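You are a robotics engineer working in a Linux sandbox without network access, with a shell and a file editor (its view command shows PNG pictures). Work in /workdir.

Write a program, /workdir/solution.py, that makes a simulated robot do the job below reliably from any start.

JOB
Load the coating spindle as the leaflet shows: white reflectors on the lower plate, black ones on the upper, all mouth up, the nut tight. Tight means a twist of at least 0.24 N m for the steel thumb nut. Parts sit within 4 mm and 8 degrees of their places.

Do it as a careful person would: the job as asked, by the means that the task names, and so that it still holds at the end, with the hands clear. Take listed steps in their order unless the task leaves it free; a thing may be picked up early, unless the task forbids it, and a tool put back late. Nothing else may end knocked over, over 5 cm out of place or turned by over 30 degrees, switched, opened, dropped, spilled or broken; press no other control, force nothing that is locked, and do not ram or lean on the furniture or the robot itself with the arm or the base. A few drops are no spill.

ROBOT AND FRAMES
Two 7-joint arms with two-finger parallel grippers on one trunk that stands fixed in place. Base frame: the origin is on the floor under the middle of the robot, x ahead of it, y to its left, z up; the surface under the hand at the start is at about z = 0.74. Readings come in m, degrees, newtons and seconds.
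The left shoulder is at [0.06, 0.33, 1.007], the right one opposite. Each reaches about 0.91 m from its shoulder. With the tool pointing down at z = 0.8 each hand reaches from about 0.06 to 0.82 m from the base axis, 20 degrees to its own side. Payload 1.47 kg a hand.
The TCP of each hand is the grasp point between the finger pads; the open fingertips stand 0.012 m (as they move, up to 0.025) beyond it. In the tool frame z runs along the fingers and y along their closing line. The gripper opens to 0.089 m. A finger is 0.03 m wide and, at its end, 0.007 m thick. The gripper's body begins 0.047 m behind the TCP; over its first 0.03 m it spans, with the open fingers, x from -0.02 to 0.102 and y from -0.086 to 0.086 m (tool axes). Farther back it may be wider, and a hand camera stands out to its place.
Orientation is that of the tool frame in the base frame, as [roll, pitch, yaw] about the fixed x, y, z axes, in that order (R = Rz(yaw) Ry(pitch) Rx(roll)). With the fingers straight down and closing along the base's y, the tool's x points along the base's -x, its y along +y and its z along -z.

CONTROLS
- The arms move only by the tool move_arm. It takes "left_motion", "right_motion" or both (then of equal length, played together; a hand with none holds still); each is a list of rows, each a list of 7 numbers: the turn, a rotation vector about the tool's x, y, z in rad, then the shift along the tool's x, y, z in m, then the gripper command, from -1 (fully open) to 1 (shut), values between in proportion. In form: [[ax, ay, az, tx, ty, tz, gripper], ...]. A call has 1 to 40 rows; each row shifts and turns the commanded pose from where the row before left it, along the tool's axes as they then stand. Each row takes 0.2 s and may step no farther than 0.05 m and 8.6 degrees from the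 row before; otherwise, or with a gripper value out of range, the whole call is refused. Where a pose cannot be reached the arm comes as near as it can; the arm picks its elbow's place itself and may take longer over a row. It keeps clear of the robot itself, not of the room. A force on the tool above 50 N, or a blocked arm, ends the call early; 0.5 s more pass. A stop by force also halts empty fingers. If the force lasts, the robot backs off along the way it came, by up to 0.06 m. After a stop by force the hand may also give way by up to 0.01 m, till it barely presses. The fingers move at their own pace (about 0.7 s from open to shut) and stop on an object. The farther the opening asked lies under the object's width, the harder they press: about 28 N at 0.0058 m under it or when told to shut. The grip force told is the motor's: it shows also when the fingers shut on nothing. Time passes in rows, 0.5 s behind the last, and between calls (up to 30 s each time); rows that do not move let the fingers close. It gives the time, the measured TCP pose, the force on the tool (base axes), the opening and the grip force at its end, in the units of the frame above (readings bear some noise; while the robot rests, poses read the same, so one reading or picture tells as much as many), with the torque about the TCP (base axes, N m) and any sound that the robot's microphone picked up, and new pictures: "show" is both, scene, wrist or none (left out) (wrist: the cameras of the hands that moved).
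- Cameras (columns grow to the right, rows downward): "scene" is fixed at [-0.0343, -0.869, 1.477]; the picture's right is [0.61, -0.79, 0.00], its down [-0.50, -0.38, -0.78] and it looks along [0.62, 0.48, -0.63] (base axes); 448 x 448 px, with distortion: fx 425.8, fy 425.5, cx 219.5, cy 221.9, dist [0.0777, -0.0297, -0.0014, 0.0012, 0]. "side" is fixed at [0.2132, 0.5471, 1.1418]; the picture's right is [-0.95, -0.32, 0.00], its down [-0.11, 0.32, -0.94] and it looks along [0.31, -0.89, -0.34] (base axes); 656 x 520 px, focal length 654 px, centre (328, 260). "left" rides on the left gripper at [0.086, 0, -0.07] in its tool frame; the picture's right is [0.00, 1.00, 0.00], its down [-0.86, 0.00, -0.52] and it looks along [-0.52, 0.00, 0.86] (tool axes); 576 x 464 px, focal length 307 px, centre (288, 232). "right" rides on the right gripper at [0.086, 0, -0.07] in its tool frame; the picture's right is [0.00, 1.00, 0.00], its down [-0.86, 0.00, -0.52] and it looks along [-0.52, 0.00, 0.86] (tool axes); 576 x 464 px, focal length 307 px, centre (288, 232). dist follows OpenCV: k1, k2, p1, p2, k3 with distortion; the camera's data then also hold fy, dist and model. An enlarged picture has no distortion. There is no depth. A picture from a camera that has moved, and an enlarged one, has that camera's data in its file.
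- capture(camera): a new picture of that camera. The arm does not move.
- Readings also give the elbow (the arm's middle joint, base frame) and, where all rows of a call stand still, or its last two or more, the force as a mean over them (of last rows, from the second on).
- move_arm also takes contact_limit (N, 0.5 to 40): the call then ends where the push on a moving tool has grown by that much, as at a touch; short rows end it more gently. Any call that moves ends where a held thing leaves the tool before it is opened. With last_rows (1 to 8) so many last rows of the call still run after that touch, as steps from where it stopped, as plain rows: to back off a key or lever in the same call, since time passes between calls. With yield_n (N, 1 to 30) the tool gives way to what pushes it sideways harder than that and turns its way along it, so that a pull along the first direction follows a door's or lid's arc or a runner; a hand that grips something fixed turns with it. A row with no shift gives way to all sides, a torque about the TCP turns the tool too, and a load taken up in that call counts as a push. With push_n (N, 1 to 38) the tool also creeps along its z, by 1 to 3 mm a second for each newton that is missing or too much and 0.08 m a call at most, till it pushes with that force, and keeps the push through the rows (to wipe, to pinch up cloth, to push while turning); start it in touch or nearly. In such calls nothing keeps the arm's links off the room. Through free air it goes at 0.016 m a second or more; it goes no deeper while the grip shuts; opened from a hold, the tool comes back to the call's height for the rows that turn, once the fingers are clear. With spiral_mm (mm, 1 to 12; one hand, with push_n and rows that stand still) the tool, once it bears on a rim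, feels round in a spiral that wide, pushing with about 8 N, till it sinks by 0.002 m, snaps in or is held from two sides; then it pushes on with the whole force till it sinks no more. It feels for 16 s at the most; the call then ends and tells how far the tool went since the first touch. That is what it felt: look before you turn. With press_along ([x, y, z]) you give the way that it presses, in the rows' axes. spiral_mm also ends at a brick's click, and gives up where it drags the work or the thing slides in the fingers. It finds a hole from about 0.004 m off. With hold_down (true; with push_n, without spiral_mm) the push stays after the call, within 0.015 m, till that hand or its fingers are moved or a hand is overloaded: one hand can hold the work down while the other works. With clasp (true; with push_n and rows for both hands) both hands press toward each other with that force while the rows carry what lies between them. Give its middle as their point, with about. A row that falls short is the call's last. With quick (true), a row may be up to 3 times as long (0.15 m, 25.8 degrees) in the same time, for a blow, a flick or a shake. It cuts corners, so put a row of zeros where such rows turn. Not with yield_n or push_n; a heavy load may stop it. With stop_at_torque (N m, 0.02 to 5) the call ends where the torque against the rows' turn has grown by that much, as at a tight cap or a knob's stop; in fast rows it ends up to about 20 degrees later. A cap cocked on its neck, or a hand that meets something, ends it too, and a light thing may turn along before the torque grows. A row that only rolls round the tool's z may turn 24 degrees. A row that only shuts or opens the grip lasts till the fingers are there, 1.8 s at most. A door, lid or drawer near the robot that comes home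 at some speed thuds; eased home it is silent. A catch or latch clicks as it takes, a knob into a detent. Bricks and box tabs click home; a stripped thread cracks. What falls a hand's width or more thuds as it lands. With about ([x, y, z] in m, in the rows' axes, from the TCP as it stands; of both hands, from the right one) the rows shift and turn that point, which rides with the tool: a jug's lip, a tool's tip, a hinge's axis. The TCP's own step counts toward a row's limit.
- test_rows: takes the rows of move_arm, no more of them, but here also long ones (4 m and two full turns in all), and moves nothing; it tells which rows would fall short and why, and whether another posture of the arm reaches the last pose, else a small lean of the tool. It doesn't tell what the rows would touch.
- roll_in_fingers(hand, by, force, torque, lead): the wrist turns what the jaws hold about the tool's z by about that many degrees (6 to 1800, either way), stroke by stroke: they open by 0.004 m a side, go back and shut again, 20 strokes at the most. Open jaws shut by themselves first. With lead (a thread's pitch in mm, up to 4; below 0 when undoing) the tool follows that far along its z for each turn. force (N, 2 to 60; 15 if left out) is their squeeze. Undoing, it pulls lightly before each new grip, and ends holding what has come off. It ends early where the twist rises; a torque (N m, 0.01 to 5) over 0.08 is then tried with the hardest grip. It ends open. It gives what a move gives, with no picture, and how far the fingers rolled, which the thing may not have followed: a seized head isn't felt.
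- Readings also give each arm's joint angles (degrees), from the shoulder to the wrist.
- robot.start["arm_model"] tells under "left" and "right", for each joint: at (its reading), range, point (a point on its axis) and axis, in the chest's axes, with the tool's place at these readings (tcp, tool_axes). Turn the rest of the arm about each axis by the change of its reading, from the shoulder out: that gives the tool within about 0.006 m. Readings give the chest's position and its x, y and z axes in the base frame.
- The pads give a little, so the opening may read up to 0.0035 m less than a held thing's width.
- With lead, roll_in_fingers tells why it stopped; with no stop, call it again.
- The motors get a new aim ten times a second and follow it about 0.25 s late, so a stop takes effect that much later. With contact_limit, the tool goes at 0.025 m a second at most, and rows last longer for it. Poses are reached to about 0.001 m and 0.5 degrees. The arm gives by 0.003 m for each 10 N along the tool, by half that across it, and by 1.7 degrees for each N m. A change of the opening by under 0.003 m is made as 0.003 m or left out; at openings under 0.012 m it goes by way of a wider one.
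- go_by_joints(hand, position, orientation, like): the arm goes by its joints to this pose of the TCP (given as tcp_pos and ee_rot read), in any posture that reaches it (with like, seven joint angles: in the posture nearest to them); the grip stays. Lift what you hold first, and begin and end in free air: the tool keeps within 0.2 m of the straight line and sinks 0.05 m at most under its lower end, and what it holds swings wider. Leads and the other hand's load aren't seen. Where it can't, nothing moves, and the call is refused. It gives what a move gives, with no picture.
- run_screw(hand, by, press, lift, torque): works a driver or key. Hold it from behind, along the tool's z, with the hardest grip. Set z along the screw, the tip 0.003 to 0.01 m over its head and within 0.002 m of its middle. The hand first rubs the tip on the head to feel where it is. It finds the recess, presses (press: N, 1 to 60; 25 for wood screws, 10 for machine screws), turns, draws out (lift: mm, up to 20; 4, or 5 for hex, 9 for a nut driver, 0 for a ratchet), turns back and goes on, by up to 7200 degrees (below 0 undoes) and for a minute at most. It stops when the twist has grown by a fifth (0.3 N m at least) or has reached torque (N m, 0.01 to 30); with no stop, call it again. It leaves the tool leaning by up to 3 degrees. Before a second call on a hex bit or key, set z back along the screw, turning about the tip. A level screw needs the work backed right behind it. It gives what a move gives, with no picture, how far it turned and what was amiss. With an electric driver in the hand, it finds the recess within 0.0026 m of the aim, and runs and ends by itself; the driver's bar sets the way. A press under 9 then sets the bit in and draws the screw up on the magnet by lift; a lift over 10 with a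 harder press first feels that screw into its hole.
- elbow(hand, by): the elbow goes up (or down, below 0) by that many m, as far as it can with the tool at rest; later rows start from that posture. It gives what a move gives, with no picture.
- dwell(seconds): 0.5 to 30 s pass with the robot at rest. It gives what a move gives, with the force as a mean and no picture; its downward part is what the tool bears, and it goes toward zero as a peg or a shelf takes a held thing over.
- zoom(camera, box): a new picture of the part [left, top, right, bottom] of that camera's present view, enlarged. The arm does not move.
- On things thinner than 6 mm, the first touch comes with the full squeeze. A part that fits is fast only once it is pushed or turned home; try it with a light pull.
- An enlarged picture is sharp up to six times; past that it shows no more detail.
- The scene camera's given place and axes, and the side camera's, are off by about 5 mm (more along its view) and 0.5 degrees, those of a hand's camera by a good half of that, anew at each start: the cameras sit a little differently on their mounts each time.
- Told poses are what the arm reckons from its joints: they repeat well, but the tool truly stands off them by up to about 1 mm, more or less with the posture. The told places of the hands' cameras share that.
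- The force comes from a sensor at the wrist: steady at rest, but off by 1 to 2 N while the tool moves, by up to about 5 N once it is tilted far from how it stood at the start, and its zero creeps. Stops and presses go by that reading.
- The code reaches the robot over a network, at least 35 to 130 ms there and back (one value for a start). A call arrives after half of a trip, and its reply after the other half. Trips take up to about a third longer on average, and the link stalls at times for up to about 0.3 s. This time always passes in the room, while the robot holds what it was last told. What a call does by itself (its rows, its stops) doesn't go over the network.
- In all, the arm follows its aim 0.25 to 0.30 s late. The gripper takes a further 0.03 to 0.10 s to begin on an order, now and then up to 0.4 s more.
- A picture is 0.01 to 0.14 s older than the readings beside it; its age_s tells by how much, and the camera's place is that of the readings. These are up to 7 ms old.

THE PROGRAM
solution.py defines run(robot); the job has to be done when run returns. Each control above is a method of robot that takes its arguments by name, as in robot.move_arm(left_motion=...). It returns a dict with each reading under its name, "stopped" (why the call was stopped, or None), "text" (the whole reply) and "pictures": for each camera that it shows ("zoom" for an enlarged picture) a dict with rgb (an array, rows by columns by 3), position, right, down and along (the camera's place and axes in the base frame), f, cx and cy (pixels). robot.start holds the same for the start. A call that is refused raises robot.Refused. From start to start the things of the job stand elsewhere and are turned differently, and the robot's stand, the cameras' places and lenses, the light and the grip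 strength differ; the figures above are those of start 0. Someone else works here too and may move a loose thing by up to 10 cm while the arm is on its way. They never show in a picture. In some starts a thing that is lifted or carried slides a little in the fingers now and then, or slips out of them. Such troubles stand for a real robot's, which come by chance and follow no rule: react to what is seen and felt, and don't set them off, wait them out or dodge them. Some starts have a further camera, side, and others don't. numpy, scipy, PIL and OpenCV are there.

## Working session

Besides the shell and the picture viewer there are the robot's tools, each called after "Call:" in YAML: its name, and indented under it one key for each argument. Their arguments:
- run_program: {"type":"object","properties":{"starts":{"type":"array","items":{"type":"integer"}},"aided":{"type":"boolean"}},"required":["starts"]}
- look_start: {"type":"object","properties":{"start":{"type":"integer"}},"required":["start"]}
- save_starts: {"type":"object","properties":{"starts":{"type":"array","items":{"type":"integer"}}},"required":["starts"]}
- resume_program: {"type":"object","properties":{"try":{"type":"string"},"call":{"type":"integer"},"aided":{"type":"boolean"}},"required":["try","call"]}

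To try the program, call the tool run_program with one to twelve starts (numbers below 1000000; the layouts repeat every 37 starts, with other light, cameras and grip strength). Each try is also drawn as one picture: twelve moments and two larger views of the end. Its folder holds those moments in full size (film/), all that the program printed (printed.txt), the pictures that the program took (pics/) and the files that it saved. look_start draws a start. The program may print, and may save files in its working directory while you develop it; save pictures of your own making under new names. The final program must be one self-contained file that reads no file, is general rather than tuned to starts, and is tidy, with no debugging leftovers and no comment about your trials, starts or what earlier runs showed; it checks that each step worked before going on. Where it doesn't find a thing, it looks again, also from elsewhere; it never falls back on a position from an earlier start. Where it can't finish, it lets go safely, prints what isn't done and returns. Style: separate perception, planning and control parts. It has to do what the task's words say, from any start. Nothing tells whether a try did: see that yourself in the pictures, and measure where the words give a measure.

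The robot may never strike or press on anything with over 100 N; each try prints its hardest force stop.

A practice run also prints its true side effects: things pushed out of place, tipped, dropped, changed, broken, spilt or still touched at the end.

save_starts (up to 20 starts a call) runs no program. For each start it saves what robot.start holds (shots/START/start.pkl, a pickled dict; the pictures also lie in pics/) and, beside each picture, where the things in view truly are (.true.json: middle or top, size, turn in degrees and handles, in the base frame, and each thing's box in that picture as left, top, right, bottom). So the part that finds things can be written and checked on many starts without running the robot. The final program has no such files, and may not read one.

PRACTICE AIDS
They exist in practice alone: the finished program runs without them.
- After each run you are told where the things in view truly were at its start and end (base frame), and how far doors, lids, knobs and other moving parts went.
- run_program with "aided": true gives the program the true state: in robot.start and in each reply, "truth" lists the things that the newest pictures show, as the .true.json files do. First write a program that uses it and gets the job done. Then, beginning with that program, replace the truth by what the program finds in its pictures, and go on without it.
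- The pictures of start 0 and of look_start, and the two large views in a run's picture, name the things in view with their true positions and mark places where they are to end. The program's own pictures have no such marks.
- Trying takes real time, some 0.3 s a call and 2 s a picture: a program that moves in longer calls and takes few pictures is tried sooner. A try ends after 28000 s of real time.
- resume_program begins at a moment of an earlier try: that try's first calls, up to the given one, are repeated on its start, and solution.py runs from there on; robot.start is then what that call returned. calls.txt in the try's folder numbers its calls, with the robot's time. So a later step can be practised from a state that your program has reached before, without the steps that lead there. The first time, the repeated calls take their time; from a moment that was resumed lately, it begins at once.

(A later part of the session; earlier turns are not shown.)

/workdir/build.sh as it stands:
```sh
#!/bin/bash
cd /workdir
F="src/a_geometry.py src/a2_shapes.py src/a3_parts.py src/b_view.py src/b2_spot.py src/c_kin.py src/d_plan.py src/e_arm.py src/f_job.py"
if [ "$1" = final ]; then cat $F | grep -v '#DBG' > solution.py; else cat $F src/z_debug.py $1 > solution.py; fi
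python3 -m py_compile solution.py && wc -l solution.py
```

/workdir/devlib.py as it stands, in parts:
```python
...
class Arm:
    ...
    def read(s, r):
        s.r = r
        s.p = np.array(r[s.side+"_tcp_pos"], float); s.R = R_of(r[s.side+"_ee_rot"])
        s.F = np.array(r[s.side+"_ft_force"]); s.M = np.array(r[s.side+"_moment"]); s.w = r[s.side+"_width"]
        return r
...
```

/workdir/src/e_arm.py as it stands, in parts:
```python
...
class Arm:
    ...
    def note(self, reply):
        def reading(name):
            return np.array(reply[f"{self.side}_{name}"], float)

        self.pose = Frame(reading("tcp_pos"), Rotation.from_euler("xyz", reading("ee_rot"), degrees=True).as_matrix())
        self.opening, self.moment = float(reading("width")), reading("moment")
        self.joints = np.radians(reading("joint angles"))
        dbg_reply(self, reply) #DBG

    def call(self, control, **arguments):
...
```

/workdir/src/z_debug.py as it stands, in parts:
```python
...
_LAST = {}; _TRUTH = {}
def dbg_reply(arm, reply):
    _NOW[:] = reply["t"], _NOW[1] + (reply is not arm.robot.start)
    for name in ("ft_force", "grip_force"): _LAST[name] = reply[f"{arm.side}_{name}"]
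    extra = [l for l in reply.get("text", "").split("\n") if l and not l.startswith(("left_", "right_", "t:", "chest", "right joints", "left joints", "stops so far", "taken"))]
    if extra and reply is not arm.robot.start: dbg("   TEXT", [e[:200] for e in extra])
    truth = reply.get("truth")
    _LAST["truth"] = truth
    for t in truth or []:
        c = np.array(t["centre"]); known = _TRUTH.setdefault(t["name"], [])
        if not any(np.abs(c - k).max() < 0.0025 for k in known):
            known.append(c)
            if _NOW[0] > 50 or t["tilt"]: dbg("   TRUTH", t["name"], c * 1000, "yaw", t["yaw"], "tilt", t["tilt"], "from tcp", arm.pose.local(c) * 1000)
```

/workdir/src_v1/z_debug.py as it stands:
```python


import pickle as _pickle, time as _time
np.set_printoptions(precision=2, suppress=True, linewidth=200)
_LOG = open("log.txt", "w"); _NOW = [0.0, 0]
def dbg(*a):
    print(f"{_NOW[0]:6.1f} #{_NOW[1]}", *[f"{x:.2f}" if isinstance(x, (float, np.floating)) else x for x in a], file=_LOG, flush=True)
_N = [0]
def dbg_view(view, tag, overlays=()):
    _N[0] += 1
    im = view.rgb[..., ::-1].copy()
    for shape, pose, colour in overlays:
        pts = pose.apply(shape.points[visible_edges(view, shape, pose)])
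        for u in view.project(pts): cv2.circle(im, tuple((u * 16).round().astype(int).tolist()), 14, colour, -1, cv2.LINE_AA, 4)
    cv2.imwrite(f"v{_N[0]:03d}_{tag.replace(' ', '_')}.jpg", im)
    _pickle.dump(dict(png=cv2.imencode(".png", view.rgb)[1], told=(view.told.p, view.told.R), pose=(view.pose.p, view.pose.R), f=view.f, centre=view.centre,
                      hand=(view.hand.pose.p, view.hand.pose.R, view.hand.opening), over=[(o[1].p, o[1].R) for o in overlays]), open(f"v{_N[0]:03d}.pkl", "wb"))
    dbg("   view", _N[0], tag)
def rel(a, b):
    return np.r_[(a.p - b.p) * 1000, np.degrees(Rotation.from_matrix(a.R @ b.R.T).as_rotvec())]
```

Call:
run_program:
  starts: [21,1]
  aided: true

```text
start 21: the program crashed; ended at 7 s after 4 calls; force stops 0; side effects: none; picture: runs/018_start21/film.png
truly, at the start (base frame, m): tier plate middle [0.725, -0.203, 0.753], turned -93.0 degrees; brass spacer middle [0.478, -0.593, 0.751], turned 126.0 degrees; white raw reflector middle [0.458, -0.332, 0.756], turned -120.0 degrees; white raw reflector middle [0.437, -0.182, 0.756], turned -120.0 degrees; white raw reflector middle [0.798, -0.047, 0.756], turned -179.0 degrees; white raw reflector middle [0.593, -0.135, 0.756], turned 51.0 degrees; tier plate middle [0.729, -0.583, 0.753], turned -73.0 degrees; brass spacer middle [0.518, -0.398, 0.751], turned 18.0 degrees; black raw reflector middle [0.623, -0.757, 0.756], turned 164.0 degrees; black raw reflector middle [0.404, -0.467, 0.756], turned -65.0 degrees; black raw reflector middle [0.579, -0.659, 0.756], turned -52.0 degrees; black raw reflector middle [0.552, -0.524, 0.756], turned 126.0 degrees; shield disc middle [0.637, 0.015, 0.747], turned -154.0 degrees; lot ring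 middle [0.538, -0.221, 0.745], turned 41.0 degrees; steel thumb nut middle [0.855, -0.139, 0.747], turned 95.0 degrees
truly, at the end (base frame, m): tier plate middle [0.725, -0.203, 0.753], turned -93.0 degrees; brass spacer middle [0.478, -0.593, 0.751], turned 126.0 degrees; white raw reflector middle [0.458, -0.332, 0.756], turned -120.0 degrees; white raw reflector middle [0.437, -0.182, 0.756], turned -120.0 degrees; white raw reflector middle [0.798, -0.047, 0.756], turned -179.0 degrees; white raw reflector middle [0.593, -0.135, 0.756], turned 51.0 degrees; tier plate middle [0.729, -0.583, 0.753], turned -73.0 degrees; brass spacer middle [0.518, -0.398, 0.751], turned 18.0 degrees; black raw reflector middle [0.623, -0.757, 0.756], turned 164.0 degrees; black raw reflector middle [0.404, -0.467, 0.756], turned -65.0 degrees; black raw reflector middle [0.579, -0.659, 0.756], turned -52.0 degrees; black raw reflector middle [0.552, -0.524, 0.756], turned 126.0 degrees; shield disc middle [0.637, 0.015, 0.747], turned -154.0 degrees; lot ring middle [0.538, -0.221, 0.745], turned 41.0 degrees; steel thumb nut middle [0.855, -0.139, 0.747], turned 95.0 degrees; coating spindle middle [0.66, -0.39, 0.815], turned -90.0 degrees
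Traceback (most recent call last):
  File "solution.py", line 1585, in run
    Job(robot).run()
    ~~~~~~~~~~~~~~^^
  File "solution.py", line 1570, in run
    self.step()
    ~~~~~~~~~^^
  File "solution.py", line 1529, in step
    self.survey()
    ~~~~~~~~~~~^^
  File "solution.py", line 1308, in survey
    views += self.views_from(stands)
  File "solution.py", line 1296, in views_from
    view = self.arm.look()
  File "solution.py", line 1113, in look
    picture = self.call("capture", camera=self.side)["pictures"][self.side]
              ~~~~~~~~~^^^^^^^^^^^^^^^^^^^^^^^^^^^^^
  File "solution.py", line 1100, in call
    self.note(reply)
    ~~~~~~~~~^^^^^^^
  File "solution.py", line 1090, in note
    self.pose = Frame(reading("tcp_pos"), Rotation.from_euler("xyz", reading("ee_rot"), degrees=True).as_matrix())
                      ~~~~~~~^^^^^^^^^^^
  File "solution.py", line 1088, in reading
    return np.array(reply[f"{self.side}_{name}"], float)
                    ~~~~~^^^^^^^^^^^^^^^^^^^^^^^
KeyError: 'right_tcp_pos'

start 1: the program crashed; ended at 7 s after 4 calls; force stops 0; side effects: none; picture: runs/018_start1/film.png
truly, at the start (base frame, m): tier plate middle [0.735, -0.172, 0.753], turned -97.0 degrees; brass spacer middle [0.561, -0.156, 0.751], turned 90.0 degrees; white raw reflector middle [0.446, -0.293, 0.756], turned 8.0 degrees; white raw reflector middle [0.522, -0.045, 0.756], turned -171.0 degrees; white raw reflector middle [0.526, -0.303, 0.756], turned -158.0 degrees; white raw reflector middle [0.885, -0.059, 0.756], turned 152.0 degrees; tier plate middle [0.707, -0.523, 0.753], turned -98.0 degrees; brass spacer middle [0.585, -0.594, 0.751], turned -34.0 degrees; black raw reflector middle [0.469, -0.413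, 0.756], turned 99.0 degrees; black raw reflector middle [0.429, -0.528, 0.756], turned -175.0 degrees; black raw reflector middle [0.783, -0.335, 0.756], turned -163.0 degrees; black raw reflector middle [0.646, -0.715, 0.756], turned 35.0 degrees; shield disc middle [0.519, 0.07, 0.747], turned 135.0 degrees; lot ring middle [0.581, -0.228, 0.745], turned 36.0 degrees; steel thumb nut middle [0.754, -0.041, 0.747], turned 170.0 degrees; coating spindle middle [0.66, -0.34, 0.815], turned -90.0 degrees
truly, at the end (base frame, m): tier plate middle [0.735, -0.172, 0.753], turned -97.0 degrees; brass spacer middle [0.561, -0.156, 0.751], turned 90.0 degrees; white raw reflector middle [0.446, -0.293, 0.756], turned 8.0 degrees; white raw reflector middle [0.522, -0.045, 0.756], turned -171.0 degrees; white raw reflector middle [0.526, -0.303, 0.756], turned -158.0 degrees; white raw reflector middle [0.885, -0.059, 0.756], turned 152.0 degrees; tier plate middle [0.707, -0.523, 0.753], turned -98.0 degrees; brass spacer middle [0.585, -0.594, 0.751], turned -34.0 degrees; black raw reflector middle [0.469, -0.413, 0.756], turned 99.0 degrees; black raw reflector middle [0.429, -0.528, 0.756], turned -175.0 degrees; black raw reflector middle [0.783, -0.335, 0.756], turned -163.0 degrees; black raw reflector middle [0.646, -0.715, 0.756], turned 35.0 degrees; shield disc middle [0.519, 0.07, 0.747], turned 135.0 degrees; lot ring middle [0.581, -0.228, 0.745], turned 36.0 degrees; steel thumb nut middle [0.754, -0.041, 0.747], turned 170.0 degrees; coating spindle middle [0.66, -0.34, 0.815], turned -90.0 degrees
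Traceback (most recent call last):
  File "solution.py", line 1585, in run
    Job(robot).run()
    ~~~~~~~~~~~~~~^^
  File "solution.py", line 1570, in run
    self.step()
    ~~~~~~~~~^^
  File "solution.py", line 1529, in step
    self.survey()
    ~~~~~~~~~~~^^
  File "solution.py", line 1308, in survey
    views += self.views_from(stands)
  File "solution.py", line 1296, in views_from
    view = self.arm.look()
  File "solution.py", line 1113, in look
    picture = self.call("capture", camera=self.side)["pictures"][self.side]
              ~~~~~~~~~^^^^^^^^^^^^^^^^^^^^^^^^^^^^^
  File "solution.py", line 1100, in call
    self.note(reply)
    ~~~~~~~~~^^^^^^^
  File "solution.py", line 1090, in note
    self.pose = Frame(reading("tcp_pos"), Rotation.from_euler("xyz", reading("ee_rot"), degrees=True).as_matrix())
                      ~~~~~~~^^^^^^^^^^^
  File "solution.py", line 1088, in reading
    return np.array(reply[f"{self.side}_{name}"], float)
                    ~~~~~^^^^^^^^^^^^^^^^^^^^^^^
KeyError: 'right_tcp_pos'
```

```bash
cd /workdir && python3 - <<'EOF'
def sub(path, old, new):
    s=open(path).read(); assert old in s, (path, old); open(path,'w').write(s.replace(old,new))
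sub('src/e_arm.py','''        self.note(reply)
        return reply
''','''        if f"{self.side}_tcp_pos" in reply:
            self.note(reply)
        dbg_reply(self, reply) #DBG
        return reply
''')
sub('src/e_arm.py','''        self.joints = np.radians(reading("joint angles"))
        dbg_reply(self, reply) #DBG
''','''        self.joints = np.radians(reading("joint angles"))
''')
sub('src/z_debug.py','''    _NOW[:] = reply["t"], _NOW[1] + (reply is not arm.robot.start)
    for name in ("ft_force", "grip_force"): _LAST[name] = reply[f"{arm.side}_{name}"]''','''    _NOW[:] = reply.get("t", _NOW[0]), _NOW[1] + 1
    for name in ("ft_force", "grip_force"): _LAST[name] = reply.get(f"{arm.side}_{name}", _LAST.get(name))''')
EOF
./build.sh; python3 -m pyflakes solution.py 2>/dev/null | head
```

```text
1619 solution.py
```

Call:
run_program:
  starts: [21,1]
  aided: true

```text
start 21: the program ran to its end; ended at 189 s after 145 calls; force stops 0; side effects: none; picture: runs/019_start21/film.png
truly, at the start (base frame, m): tier plate middle [0.725, -0.203, 0.753], turned -93.0 degrees; brass spacer middle [0.478, -0.593, 0.751], turned 126.0 degrees; white raw reflector middle [0.458, -0.332, 0.756], turned -120.0 degrees; white raw reflector middle [0.437, -0.182, 0.756], turned -120.0 degrees; white raw reflector middle [0.798, -0.047, 0.756], turned -179.0 degrees; white raw reflector middle [0.593, -0.135, 0.756], turned 51.0 degrees; tier plate middle [0.729, -0.583, 0.753], turned -73.0 degrees; brass spacer middle [0.518, -0.398, 0.751], turned 18.0 degrees; black raw reflector middle [0.623, -0.757, 0.756], turned 164.0 degrees; black raw reflector middle [0.404, -0.467, 0.756], turned -65.0 degrees; black raw reflector middle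 [0.579, -0.659, 0.756], turned -52.0 degrees; black raw reflector middle [0.552, -0.524, 0.756], turned 126.0 degrees; shield disc middle [0.637, 0.015, 0.747], turned -154.0 degrees; lot ring middle [0.538, -0.221, 0.745], turned 41.0 degrees; steel thumb nut middle [0.855, -0.139, 0.747], turned 95.0 degrees
truly, at the end (base frame, m): tier plate middle [0.66, -0.39, 0.769], turned 180.0 degrees; brass spacer middle [0.478, -0.593, 0.751], turned 126.0 degrees; white raw reflector middle [0.458, -0.332, 0.756], turned -120.0 degrees; white raw reflector middle [0.437, -0.182, 0.756], turned -120.0 degrees; white raw reflector middle [0.798, -0.047, 0.756], turned -179.0 degrees; white raw reflector middle [0.593, -0.135, 0.756], turned 51.0 degrees; tier plate middle [0.729, -0.583, 0.753], turned -73.0 degrees; brass spacer middle [0.493, -0.412, 0.751], turned 15.0 degrees; black raw reflector middle [0.623, -0.757, 0.756], turned 164.0 degrees; black raw reflector middle [0.404, -0.467, 0.756], turned -65.0 degrees; black raw reflector middle [0.579, -0.659, 0.756], turned -52.0 degrees; black raw reflector middle [0.552, -0.524, 0.756], turned 126.0 degrees; shield disc middle [0.637, 0.015, 0.747], turned -154.0 degrees; lot ring middle [0.538, -0.221, 0.745], turned 41.0 degrees; steel thumb nut middle [0.855, -0.139, 0.747], turned 95.0 degrees; coating spindle middle [0.66, -0.39, 0.815], turned -90.0 degrees
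Setback: go_by_joints was refused: it found no way there; nothing moved.
Setback: go_by_joints was refused: it found no way there; nothing moved.
Setback: go_by_joints was refused: it found no way there; nothing moved.
Setback: go_by_joints was refused: it found no way there; nothing moved.
Setback: go_by_joints was refused: it found no way there; nothing moved.
Setback: go_by_joints was refused: it found no way there; nothing moved.
Setback: go_by_joints was refused: it found no way there; nothing moved.
Not done: load a brass spacer, load a white reflector, load a white reflector, load a white reflector, load a white reflector, load a tier plate, load a brass spacer, load a black reflector, load a black reflector, load a black reflector, load a black reflector, load a shield disc, load a lot ring, load a thumb nut, tighten the nut

start 1: the program ran to its end; ended at 212 s after 141 calls; force stops 0; side effects: cs black2 is still touched; picture: runs/019_start1/film.png
truly, at the start (base frame, m): tier plate middle [0.735, -0.172, 0.753], turned -97.0 degrees; brass spacer middle [0.561, -0.156, 0.751], turned 90.0 degrees; white raw reflector middle [0.446, -0.293, 0.756], turned 8.0 degrees; white raw reflector middle [0.522, -0.045, 0.756], turned -171.0 degrees; white raw reflector middle [0.526, -0.303, 0.756], turned -158.0 degrees; white raw reflector middle [0.885, -0.059, 0.756], turned 152.0 degrees; tier plate middle [0.707, -0.523, 0.753], turned -98.0 degrees; brass spacer middle [0.585, -0.594, 0.751], turned -34.0 degrees; black raw reflector middle [0.469, -0.413, 0.756], turned 99.0 degrees; black raw reflector middle [0.429, -0.528, 0.756], turned -175.0 degrees; black raw reflector middle [0.783, -0.335, 0.756], turned -163.0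 degrees; black raw reflector middle [0.646, -0.715, 0.756], turned 35.0 degrees; shield disc middle [0.519, 0.07, 0.747], turned 135.0 degrees; lot ring middle [0.581, -0.228, 0.745], turned 36.0 degrees; steel thumb nut middle [0.754, -0.041, 0.747], turned 170.0 degrees; coating spindle middle [0.66, -0.34, 0.815], turned -90.0 degrees
truly, at the end (base frame, m): tier plate middle [0.739, -0.172, 0.753], turned -98.0 degrees; brass spacer middle [0.561, -0.156, 0.751], turned 90.0 degrees; white raw reflector middle [0.446, -0.293, 0.756], turned 8.0 degrees; white raw reflector middle [0.522, -0.045, 0.756], turned -171.0 degrees; white raw reflector middle [0.526, -0.303, 0.756], turned -158.0 degrees; white raw reflector middle [0.885, -0.059, 0.756], turned 152.0 degrees; tier plate middle [0.71, -0.525, 0.753], turned -99.0 degrees; brass spacer middle [0.585, -0.594, 0.751], turned -34.0 degrees; black raw reflector middle [0.469, -0.413, 0.756], turned 99.0 degrees; black raw reflector middle [0.429, -0.528, 0.756], turned -175.0 degrees; black raw reflector middle [0.417, -0.451, 1.026], turned -164.0 degrees; black raw reflector middle [0.646, -0.715, 0.756], turned 35.0 degrees; shield disc middle [0.519, 0.07, 0.747], turned 135.0 degrees; lot ring middle [0.581, -0.228, 0.745], turned 36.0 degrees; steel thumb nut middle [0.754, -0.041, 0.747], turned 170.0 degrees; coating spindle middle [0.66, -0.34, 0.815], turned -90.0 degrees
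Setback: the fingers met something on their way down to the tier plate.
Setback: the fingers met something on their way down to the tier plate.
Setback: the fingers met something on their way down to the tier plate.
Setback: the fingers met something on their way down to the tier plate.
Setback: the fingers met something on their way down to the tier plate.
Setback: the fingers met something on their way down to the tier plate.
Setback: the fingers met something on their way down to the tier plate.
Setback: the fingers met something on their way down to the tier plate.
Setback: the fingers met something on their way down to the tier plate.
Setback: the fingers met something on their way down to the tier plate.
Setback: the fingers met something on their way down to the tier plate.
Setback: the fingers met something on their way down to the tier plate.
Not done: load a tier plate, load a brass spacer, load a white reflector, load a white reflector, load a white reflector, load a white reflector, load a tier plate, load a brass spacer, load a black reflector, load a black reflector, load a black reflector, load a black reflector, load a shield disc, load a lot ring, load a thumb nut, tighten the nut
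```

```bash
cd /workdir && grep -v " view " runs/019_start21/log.txt | cut -c1-220 | head -120
```

```text
   4.4 #2    travel 23 top 1043.00 to [ 494.9  -590.12  986.37] [230.  30.]
   6.4 #3       leg 22 [-18.  14.  -1.  99. -28.  81. 119.] [ 0.  0. -1. -0.  0.  0. -0.]
   6.4 #4    travel 26 top 986.37 to [ 684.7  -603.68  986.37] [-25.  30.]
   9.5 #5       leg 25 [-23.  21.  -1.  98.  -1.  31.   2.] [ 0. -0. -1.  0.  0. -0. -0.]
   9.5 #6    travel 25 top 986.60 to [ 701.11 -330.13  986.37] [-0. 30.]
  11.6 #7       leg 24 [ -0.  14.   0. 108.   0.  28.   0.] [-0. -0. -0.  0.  0. -0.  0.]
  11.6 #8    travel 26 top 986.37 to [664.8  -56.55 986.37] [25. 30.]
  12.9 #9       leg 25 [ 25.  18.  -1. 103.   1.  29.  -2.] [ 1. -0. -1.  0.  0. -1. -1.]
  12.9 #10    travel 21 top 986.37 to [483.42 -76.51 986.37] [110.  30.]
  16.6 #11       leg 20 [  13.    4.    6.  113.   32.   67. -105.] [-5. -0.  6.  0. -1. -0.  1.]
  16.6 #12    travel 37 top 986.37 to [ 493.37 -368.33  986.37] [80. 30.]
  18.9 #13       leg 36 [ -20.   -5.    0.  122.   31.   71. -112.] [-1.  0.  1. -0. -0.  0. -0.]
  18.9 #14    NEW brass spacer [ 479.4  -594.72  740.  ] 0.55 []
  18.9 #14    NEW black reflector [ 554.6  -523.73  740.  ] 0.55 []
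  18.9 #14    NEW black reflector [ 582.13 -660.95  740.  ] 0.54 []
  18.9 #14    NEW black reflector [ 626.68 -760.64  740.  ] 0.51 []
  18.9 #14    NEW tier plate [ 729.43 -582.49  740.  ] 0.60 []
  18.9 #14    NEW tier plate [ 724.56 -201.23  740.  ] 0.60 []
  18.9 #14    NEW thumb nut [ 855.84 -137.43  740.  ] 0.59 []
  18.9 #14    NEW shield disc [634.28  16.81 740.  ] 0.66 []
  18.9 #14    NEW white reflector [797.5  -44.87 740.  ] 0.55 []
  18.9 #14    NEW white reflector [ 589.76 -135.79  740.  ] 0.51 []
  18.9 #14    NEW lot ring [ 538.45 -224.69  740.  ] 0.62 []
  18.9 #14    NEW white reflector [ 436.08 -184.94  740.  ] 0.51 []
  18.9 #14    NEW brass spacer [ 516.75 -399.55  740.  ] 0.56 []
  18.9 #14    NEW white reflector [ 456.32 -332.16  740.  ] 0.56 []
  18.9 #14 survey [0, 2, 2, 4, 3, 1, 1, 1] leaflet [ 846. -392.  740.] [0.45, 0.41]
  18.9 #14    mount [1.85 0.51 3.16] [ 0.26 -0.1   0.11] spindle [ 657.91 -390.08  740.  ]
  18.9 #14    travel 16 top 986.20 to [ 659.4  -410.03  936.  ] [94.25  0.  ]
  33.0 #15       leg 15 [ -10.   28.    3.   85.   -1.   68. -101.] [-2.  0.  3. -0. -1.  0.  1.]
  33.0 #17    TEXT ['3.16 times; it has an f, cx and cy of its own']
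  33.0 #17 shaft [ 1.85  1.    0.68  0.   -0.    0.41] 0.62 yaw 0.25
  33.0 #17    mount [1.98 0.3  4.65] [ 0.16 -0.11  0.13] spindle [ 660.2 -390.3  740. ]
  33.0 #17    travel 24 top 936.30 to [ 640.25 -391.79  936.  ] [ 4.25 -0.  ]
  37.2 #18       leg 23 [ -4.  23.  -2.  91.   1.  65. -11.] [ 2. -0. -2. -0.  1. -0. -1.]
  37.2 #19    NEW black reflector [ 406.11 -469.    740.  ] 0.43 []
  37.2 #20    TEXT ['3.13 times; it has an f, cx and cy of its own']
  37.2 #20 shaft [ 0.04 -0.04 -0.64 -0.   -0.    0.06] 0.66 yaw -0.10
  37.2 #20    mount [2.5  0.61 4.16] [ 0.21 -0.22  0.06] spindle [ 660.56 -390.35  740.  ]
  37.2 #20    travel 25 top 936.10 to [ 659.08 -370.41  936.  ] [-85.75   0.  ]
  42.1 #21       leg 24 [-2. 27. -2. 86.  1. 68. 81.] [ 1.  0. -2. -0.  1.  0. -1.]
  42.1 #23    TEXT ['3.13 times; it has an f, cx and cy of its own']
  42.1 #23 shaft [-1.07 -0.67  0.13 -0.   -0.    0.41] 0.66 yaw 0.25
  42.1 #23    mount [2.08 0.68 4.43] [ 0.18 -0.19 -0.01] spindle [ 660.26 -390.28  740.  ]
  42.1 #23    travel 17 top 936.00 to [ 642.25 -381.59  936.  ] [-25.75  35.  ]
  45.5 #24       leg 16 [ -3.   8.  -2. 125. -41.  18.  57.] [ 1. -0. -1.  0. -0. -0.  0.]
  45.5 #26    TEXT ['3.56 times; it has an f, cx and cy of its own']
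  45.5 #26 shaft [-0.24 -0.5  -0.02 -0.    0.    0.38] 0.56 yaw 0.22
  45.5 #26    mount [1.95 0.67 4.45] [ 0.18 -0.17 -0.  ] spindle [ 660.19 -390.32  740.  ]
  45.5 #26 PICK tier plate [ 724.57 -203.09  740.  ] tilt 35.00 45.00 -41.50 loads True
  49.0 #27    travel 17 top 939.44 to [ 720.16 -207.51  843.66] [45. 35.]
  51.1 #28       leg 7 [  1.  16.   2. 122.  10.   7. -12.] [-1.  0.  1.  0. -0. -0.  0.]
  53.2 #29       leg 16 [  3.  33.   5. 101.  48.  24. -79.] [-1. -0.  1.  0. -1. -1.  0.]
  53.2 #30    seen [ 0.4  -0.01 -0.   -0.   -0.    0.63] 0.61
  56.7 #32    descend False [-0.05  0.02  0.14] [0.5, -0.1, -0.3]
  57.9 #33    grasp tier plate w 26.00 22.40 [0.5, -0.2, -0.2]
  57.9 #33    stand None
  57.9 #33    travel 19 top 954.86 to [ 655.56 -385.67  954.8 ] [-42.02  34.9 ]
  59.0 #34    TRUTH tier plate [ 724. -204.  806.] yaw -93.00 tilt 0 from tcp [-11.9   -0.01  27.78]
  61.2 #35    TRUTH tier plate [ 703. -290.  911.] yaw -132.00 tilt 0 from tcp [-12.36  -0.61  28.2 ]
  61.2 #35       leg 8 [  3.  16.   0. 117.   6.  13.  -9.] [ 0. -0. -0.  0. -0. -0.  0.]
  63.0 #36    TRUTH tier plate [ 684. -341.  924.] yaw -156.00 tilt 0 from tcp [-12.49  -0.88  28.45]
  63.0 #36       leg 13 [  2.  12.  -3. 118. -29.  20.  42.] [ 1. -0. -1.  0.  1.  0. -1.]
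  64.3 #37    TRUTH tier plate [ 660. -389.  925.] yaw 180.00 tilt 0 from tcp [-12.55  -0.61  27.7 ]
  64.3 #37       leg 18 [  3.  11.  -4. 115. -42.  34.  73.] [ 2. -0. -2.  0.  1. -0. -0.]
  64.3 #38    held [-0.99 -0.59  0.66 -0.11  0.78  0.21] world [ 0.07  0.73 -1.11 -0.5  -0.6  -0.23] 0.54 294
  66.1 #40    TRUTH tier plate [ 660. -390.  908.] yaw -180.00 tilt 1 from tcp [-12.46  -0.3   28.14]
  66.1 #40    settle [-0.24  0.11 -0.69  0.17  0.01 -0.24]
  72.5 #41    TRUTH tier plate [ 660. -390.  770.] yaw 180.00 tilt 1 from tcp [-12.76  -0.28  27.47]
  72.5 #41    descend False [ 0.16 -0.29 -1.09] [-0.8, 0.5, -0.1]
  74.6 #44    seated [ 0.33 -0.73  0.  ] -0.18 0.58 283
  74.6 #44 PICK brass spacer [ 517.12 -398.73  740.  ] tilt 35.00 -60.00 30.00 loads True
  75.9 #45    travel 13 top 939.45 to [ 513.26 -392.05  833.01] [-60.  35.]
  78.5 #47       leg 4 [  3.   6.  -4. 125. -48.  34.  85.] [ 3. -0. -3.  0.  0. -0. -0.]
  79.8 #48       leg 12 [  6.   5.  -6. 140. -66.  33. 117.] [ 5. -0. -5.  0. -0. -0.  0.]
  79.8 #49    seen [ 0.14  0.36 -0.    0.   -0.   -2.23] 0.59
  83.6 #51    descend False [ 0.29 -0.4   0.19] [0.1, 0.1, -0.3]
  85.1 #52    grasp brass spacer w 23.20 16.90 [0.0, 0.1, -0.3]
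  85.1 #52    stand [-17.32 -10.    15.  ]
  85.1 #52    travel 24 top 944.13 to [ 636.59 -403.88  939.1 ] [30.  35.1]
  86.4 #53    TRUTH brass spacer [ 517. -398.  804.] yaw 17.00 tilt 0 from tcp [-7.28 -0.07 22.14]
  86.4 #53 TROUBLE go_by_joints was refused: it found no way there; nothing moved
  86.4 #53    travel 4 top 833.10 to [ 488.15 -407.58  833.1 ] [-60.   35.1]
  87.4 #54    TRUTH brass spacer [ 492. -414.  811.] yaw 17.00 tilt 0 from tcp [-6.7  -0.62 22.53]
  87.4 #54       leg 3 [ -0.   1.  -2. 145. -68.  31. 117.] [ 2. -0. -2.  0. -0. -0.  0.]
  87.4 #55    TEXT ['5.15 times; it has an f, cx and cy of its own']
  87.4 #55    held [ 0.2  -0.57  0.46  0.    0.32  0.  ] world [ 0.71 -0.09 -0.26 -0.28 -0.16 -0.  ] 0.75 85
  88.4 #56    TRUTH brass spacer [ 490. -413.  788.] yaw 17.00 tilt 0 from tcp [-7.59 -0.12 22.23]
  91.1 #57    TEXT ["stopped in row 9 (right hand): the force on the tool changed by as much as was asked; the commanded pose now lies on the row's line, as far along as the tool got"]
  91.1 #57    TRUTH brass spacer [ 492. -414.  751.] yaw 17.00 tilt 0 from tcp [-6.83  0.33 22.04]
  91.1 #57    descend True [ 1.26 -0.15 -2.4 ] [-0.1, 0.2, 0.2]
  92.1 #58 PICK brass spacer [ 491.72 -413.86  740.  ] tilt 35.00 -60.00 30.00 loads True
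  93.3 #59    travel 4 top 833.01 to [ 487.86 -407.17  833.01] [-60.  35.]
  95.3 #61       leg 3 [ -0.   2.  -2. 145. -68.  31. 117.] [ 2.  0. -2. -0.  1. -0. -0.]
  95.3 #62    seen [ 0.84 -0.65 -0.    0.    0.   -2.93] 0.58
  99.1 #64    descend False [-0.3  -0.18 -0.41] [-0.3, 0.3, -0.3]
 100.8 #65    grasp brass spacer w 23.20 16.80 [-0.1, 0.1, -0.2]
 100.8 #65    stand [-17.32 -10.    15.  ]
 100.8 #65    travel 23 top 943.70 to [ 636.37 -404.58  938.7 ] [30.  34.8]
 102.0 #66    TRUTH brass spacer [ 492. -414.  804.] yaw 17.00 tilt 0 from tcp [-6.68 -0.48 21.65]
 102.0 #66 TROUBLE go_by_joints was refused: it found no way there; nothing moved
 102.0 #66    travel 2 top 832.70 to [ 487.46 -407.35  832.7 ] [-60.   34.8]
 102.9 #67       leg 1 [ -0.   1.  -2. 145. -68.  31. 117.] [ 2. -0. -2. -0.  0. -0. -0.]
 102.9 #68    TEXT ['5.14 times; it has an f, cx and cy of its own']
 102.9 #68    held [-0.61  0.66  0.25 -0.15  0.33 -0.1 ] world [-0.75 -0.02 -0.55 -0.37 -0.   -0.  ] 0.75 86
 106.3 #70    TEXT ["stopped in row 9 (right hand): the force on the tool changed by as much as was asked; the commanded pose now lies on the row's line, as far along as the tool got"]
 106.3 #70    descend True [ 0.39  0.15 -2.8 ] [0.2, 0.3, -0.1]
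 107.3 #71 PICK brass spacer [ 491.72 -413.86  740.  ] tilt 35.00 -60.00 30.00 loads True
 108.5 #72    travel 4 top 833.01 to [ 487.86 -407.17  833.01] [-60.  35.]
 110.4 #74       leg 3 [  0.   2.  -2. 145. -68.  31. 117.] [ 2.  0. -2.  0. -0. -0.  0.]
 110.4 #75    seen [ 0.49  0.61 -0.    0.    0.    3.82] 0.59
 114.2 #77    descend False [-0.04 -0.14 -0.21] [0.1, 0.2, -0.2]
 115.9 #78    grasp brass spacer w 23.20 17.10 [0.2, 0.2, -0.1]
 115.9 #78    stand [-17.32 -10.    15.  ]
 115.9 #78    travel 23 top 943.92 to [ 636.22 -404.11  938.9 ] [30.  35.1]
 117.2 #79 TROUBLE go_by_joints was refused: it found no way there; nothing moved
 117.2 #79    travel 2 top 832.90 to [ 487.92 -407.21  832.9 ] [-60.   35.1]
 118.1 #80       leg 1 [  0.   1.  -2. 145. -68.  31. 117.] [ 2. -0. -2.  0.  0. -0.  0.]
 118.1 #81    TEXT ['5.15 times; it has an f, cx and cy of its own']
 118.1 #81    held [ 0.46 -0.29  0.56  0.14  0.3   0.1 ] world [ 0.59 -0.46 -0.2  -0.17 -0.3   0.  ] 0.74 84
```

```bash
cd /workdir && grep -v " view " runs/019_start1/log.txt | grep -v -E "travel|leg" | cut -c1-220 | head -60
```

```text
  20.0 #14    NEW brass spacer [ 587.7  -592.87  740.  ] 0.57 []
  20.0 #14    NEW black reflector [ 649.36 -714.4   740.  ] 0.53 []
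  20.0 #14    NEW black reflector [ 430.83 -526.49  740.  ] 0.41 []
  20.0 #14    NEW tier plate [ 705.56 -521.51  740.  ] 0.59 []
  20.0 #14    NEW black reflector [ 781.66 -335.48  740.  ] 0.64 []
  20.0 #14    NEW lot ring [ 578.35 -227.47  740.  ] 0.64 []
  20.0 #14    NEW thumb nut [752.71 -38.58 740.  ] 0.62 []
  20.0 #14    NEW tier plate [ 733.12 -171.16  740.  ] 0.58 []
  20.0 #14    NEW white reflector [ 523.21 -302.56  740.  ] 0.49 []
  20.0 #14    NEW white reflector [884.69 -56.6  740.  ] 0.45 []
  20.0 #14    NEW white reflector [522.8  -47.39 740.  ] 0.62 []
  20.0 #14    NEW brass spacer [ 562.3  -158.39  740.  ] 0.56 []
  20.0 #14    NEW shield disc [520.27  67.5  740.  ] 0.49 []
  20.0 #14    NEW black reflector [ 467.81 -415.65  740.  ] 0.59 []
  20.0 #14    NEW white reflector [ 445.13 -294.78  740.  ] 0.57 []
  20.0 #14 survey [0, 2, 2, 4, 4, 1, 1, 1] leaflet [ 844. -340.  740.] [0.43, 0.46]
  20.0 #14    mount [-0.77 -1.81  0.78] [0.06 0.25 0.09] spindle [ 659.6  -341.53  740.  ]
  34.5 #17    TEXT ['3.20 times; it has an f, cx and cy of its own']
  34.5 #17 shaft [ 0.61  2.27 -0.3   0.   -0.   -0.06] 0.59 yaw -0.07
  34.5 #17    mount [-0.88 -1.45  1.17] [0.1  0.27 0.1 ] spindle [ 660.25 -339.56  740.  ]
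  39.0 #20    TEXT ['3.18 times; it has an f, cx and cy of its own']
  39.0 #20 shaft [ 0.44 -0.36 -0.32  0.   -0.   -0.05] 0.59 yaw -0.05
  39.0 #20    mount [-0.82 -1.03  1.34] [0.18 0.26 0.11] spindle [ 660.44 -339.94  740.  ]
  43.4 #23    TEXT ['3.18 times; it has an f, cx and cy of its own']
  43.4 #23 shaft [-0.08 -0.01 -0.32 -0.   -0.   -0.09] 0.62 yaw -0.09
  43.4 #23    mount [-0.83 -0.88  1.14] [0.21 0.24 0.08] spindle [ 660.46 -340.    740.  ]
  47.1 #26    TEXT ['3.62 times; it has an f, cx and cy of its own']
  47.1 #26 shaft [-0.29  0.01  0.03 -0.   -0.   -0.23] 0.54 yaw -0.23
  47.1 #26    mount [-0.87 -0.98  1.27] [0.2  0.25 0.09] spindle [ 660.44 -339.98  740.  ]
  47.1 #26 PICK black reflector [ 783.48 -335.79  740.  ] tilt 15.00 0.00 -60.00 loads False
  52.8 #29    seen [-0.5   0.21 -0.    0.    0.   -2.01] 0.53
  56.4 #31    descend False [-0.7  -0.12  0.5 ] [0.3, -0.4, -0.1]
  57.6 #32    grasp black reflector w 50.40 18.10 [0.1, -0.3, 0.0]
  58.8 #33    TRUTH black raw reflector [ 783. -335.  810.] yaw -163.00 tilt 0 from tcp [-1.64 -0.41 21.71]
  61.3 #34    TRUTH black raw reflector [ 606. -451.  839.] yaw 153.00 tilt 0 from tcp [-2.37  0.04 20.89]
  62.5 #35    TRUTH black raw reflector [ 538. -475.  817.] yaw 137.00 tilt 0 from tcp [-2.39 -0.2  21.19]
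  62.5 #36    TEXT ['2.49 times; it has an f, cx and cy of its own']
  62.5 #36    held [-1.55 -0.6   1.13  0.27  0.04  0.07] world [-0.09  1.35 -1.49  0.11 -0.26 -0.  ] 0.70 167
  63.5 #37    TRUTH black raw reflector [ 539. -477.  795.] yaw 137.00 tilt 0 from tcp [-2.27  0.26 21.34]
  65.9 #38    TRUTH black raw reflector [ 539. -477.  757.] yaw 137.00 tilt 0 from tcp [-2.44  0.2  20.77]
  65.9 #38    descend False [ 1.09 -0.24 -3.49] [-0.2, 0.2, 2.6]
  67.0 #39 PICK tier plate [ 735.16 -172.25  740.  ] tilt 35.00 45.00 -38.33 loads True
  70.7 #41    TRUTH black raw reflector [ 538. -477.  799.] yaw 137.00 tilt 0 from tcp [-1.93 -0.36 20.18]
  72.8 #42    TRUTH black raw reflector [ 645. -371.  919.] yaw -177.00 tilt 9 from tcp [-2.17  0.19 20.45]
  74.2 #43    TRUTH black raw reflector [ 686. -308.  919.] yaw -156.00 tilt 13 from tcp [-2.14  0.21 20.1 ]
  76.3 #44    TRUTH black raw reflector [ 738. -169.  826.] yaw -117.00 tilt 20 from tcp [-1.41 -0.49 20.13]
  76.3 #45    seen [-0.41  0.11 -0.    0.   -0.    0.5 ] 0.46
  78.3 #46    TRUTH black raw reflector [ 738. -170.  789.] yaw -117.00 tilt 20 from tcp [-1.73 -0.28 20.42]
  79.6 #47    TEXT ["stopped in row 3 (right hand): the force on the tool changed by as much as was asked; the commanded pose now lies on the row's line, as far along as the tool got"]
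  79.6 #47    TRUTH black raw reflector [ 738. -170.  785.] yaw -118.00 tilt 19 from tcp [-2.06  0.14 20.51]
  79.6 #47    descend True [ 0.36 -0.34 19.34] [-0.9, -0.5, -0.2]
  80.7 #48    TEXT ["stopped in row 2 (right hand): the force on the tool changed by as much as was asked; the commanded pose now lies on the row's line, as far along as the tool got"]
  80.7 #48    descend True [ 0.66 -0.24 19.34] [-0.9, -0.4, 0.0]
  80.7 #48 TROUBLE the fingers met something on their way down to the tier plate
  80.7 #48 PICK tier plate [ 734.76 -172.14  740.  ] tilt 35.00 -45.00 -38.83 loads True
  83.0 #50    TRUTH black raw reflector [ 737. -169.  802.] yaw -117.00 tilt 19 from tcp [-1.46 -0.05 19.57]
  87.0 #51    TRUTH black raw reflector [ 740. -174.  820.] yaw 176.00 tilt 19 from tcp [-1.94  0.13 19.86]
  88.2 #52    TRUTH black raw reflector [ 737. -175.  826.] yaw 153.00 tilt 19 from tcp [-1.38 -0.16 19.65]
  88.2 #53    seen [1.31 0.14 0.   0.   0.   0.29] 0.48
  90.2 #54    TRUTH black raw reflector [ 739. -175.  788.] yaw 153.00 tilt 19 from tcp [-1.69 -0.23 20.54]
```

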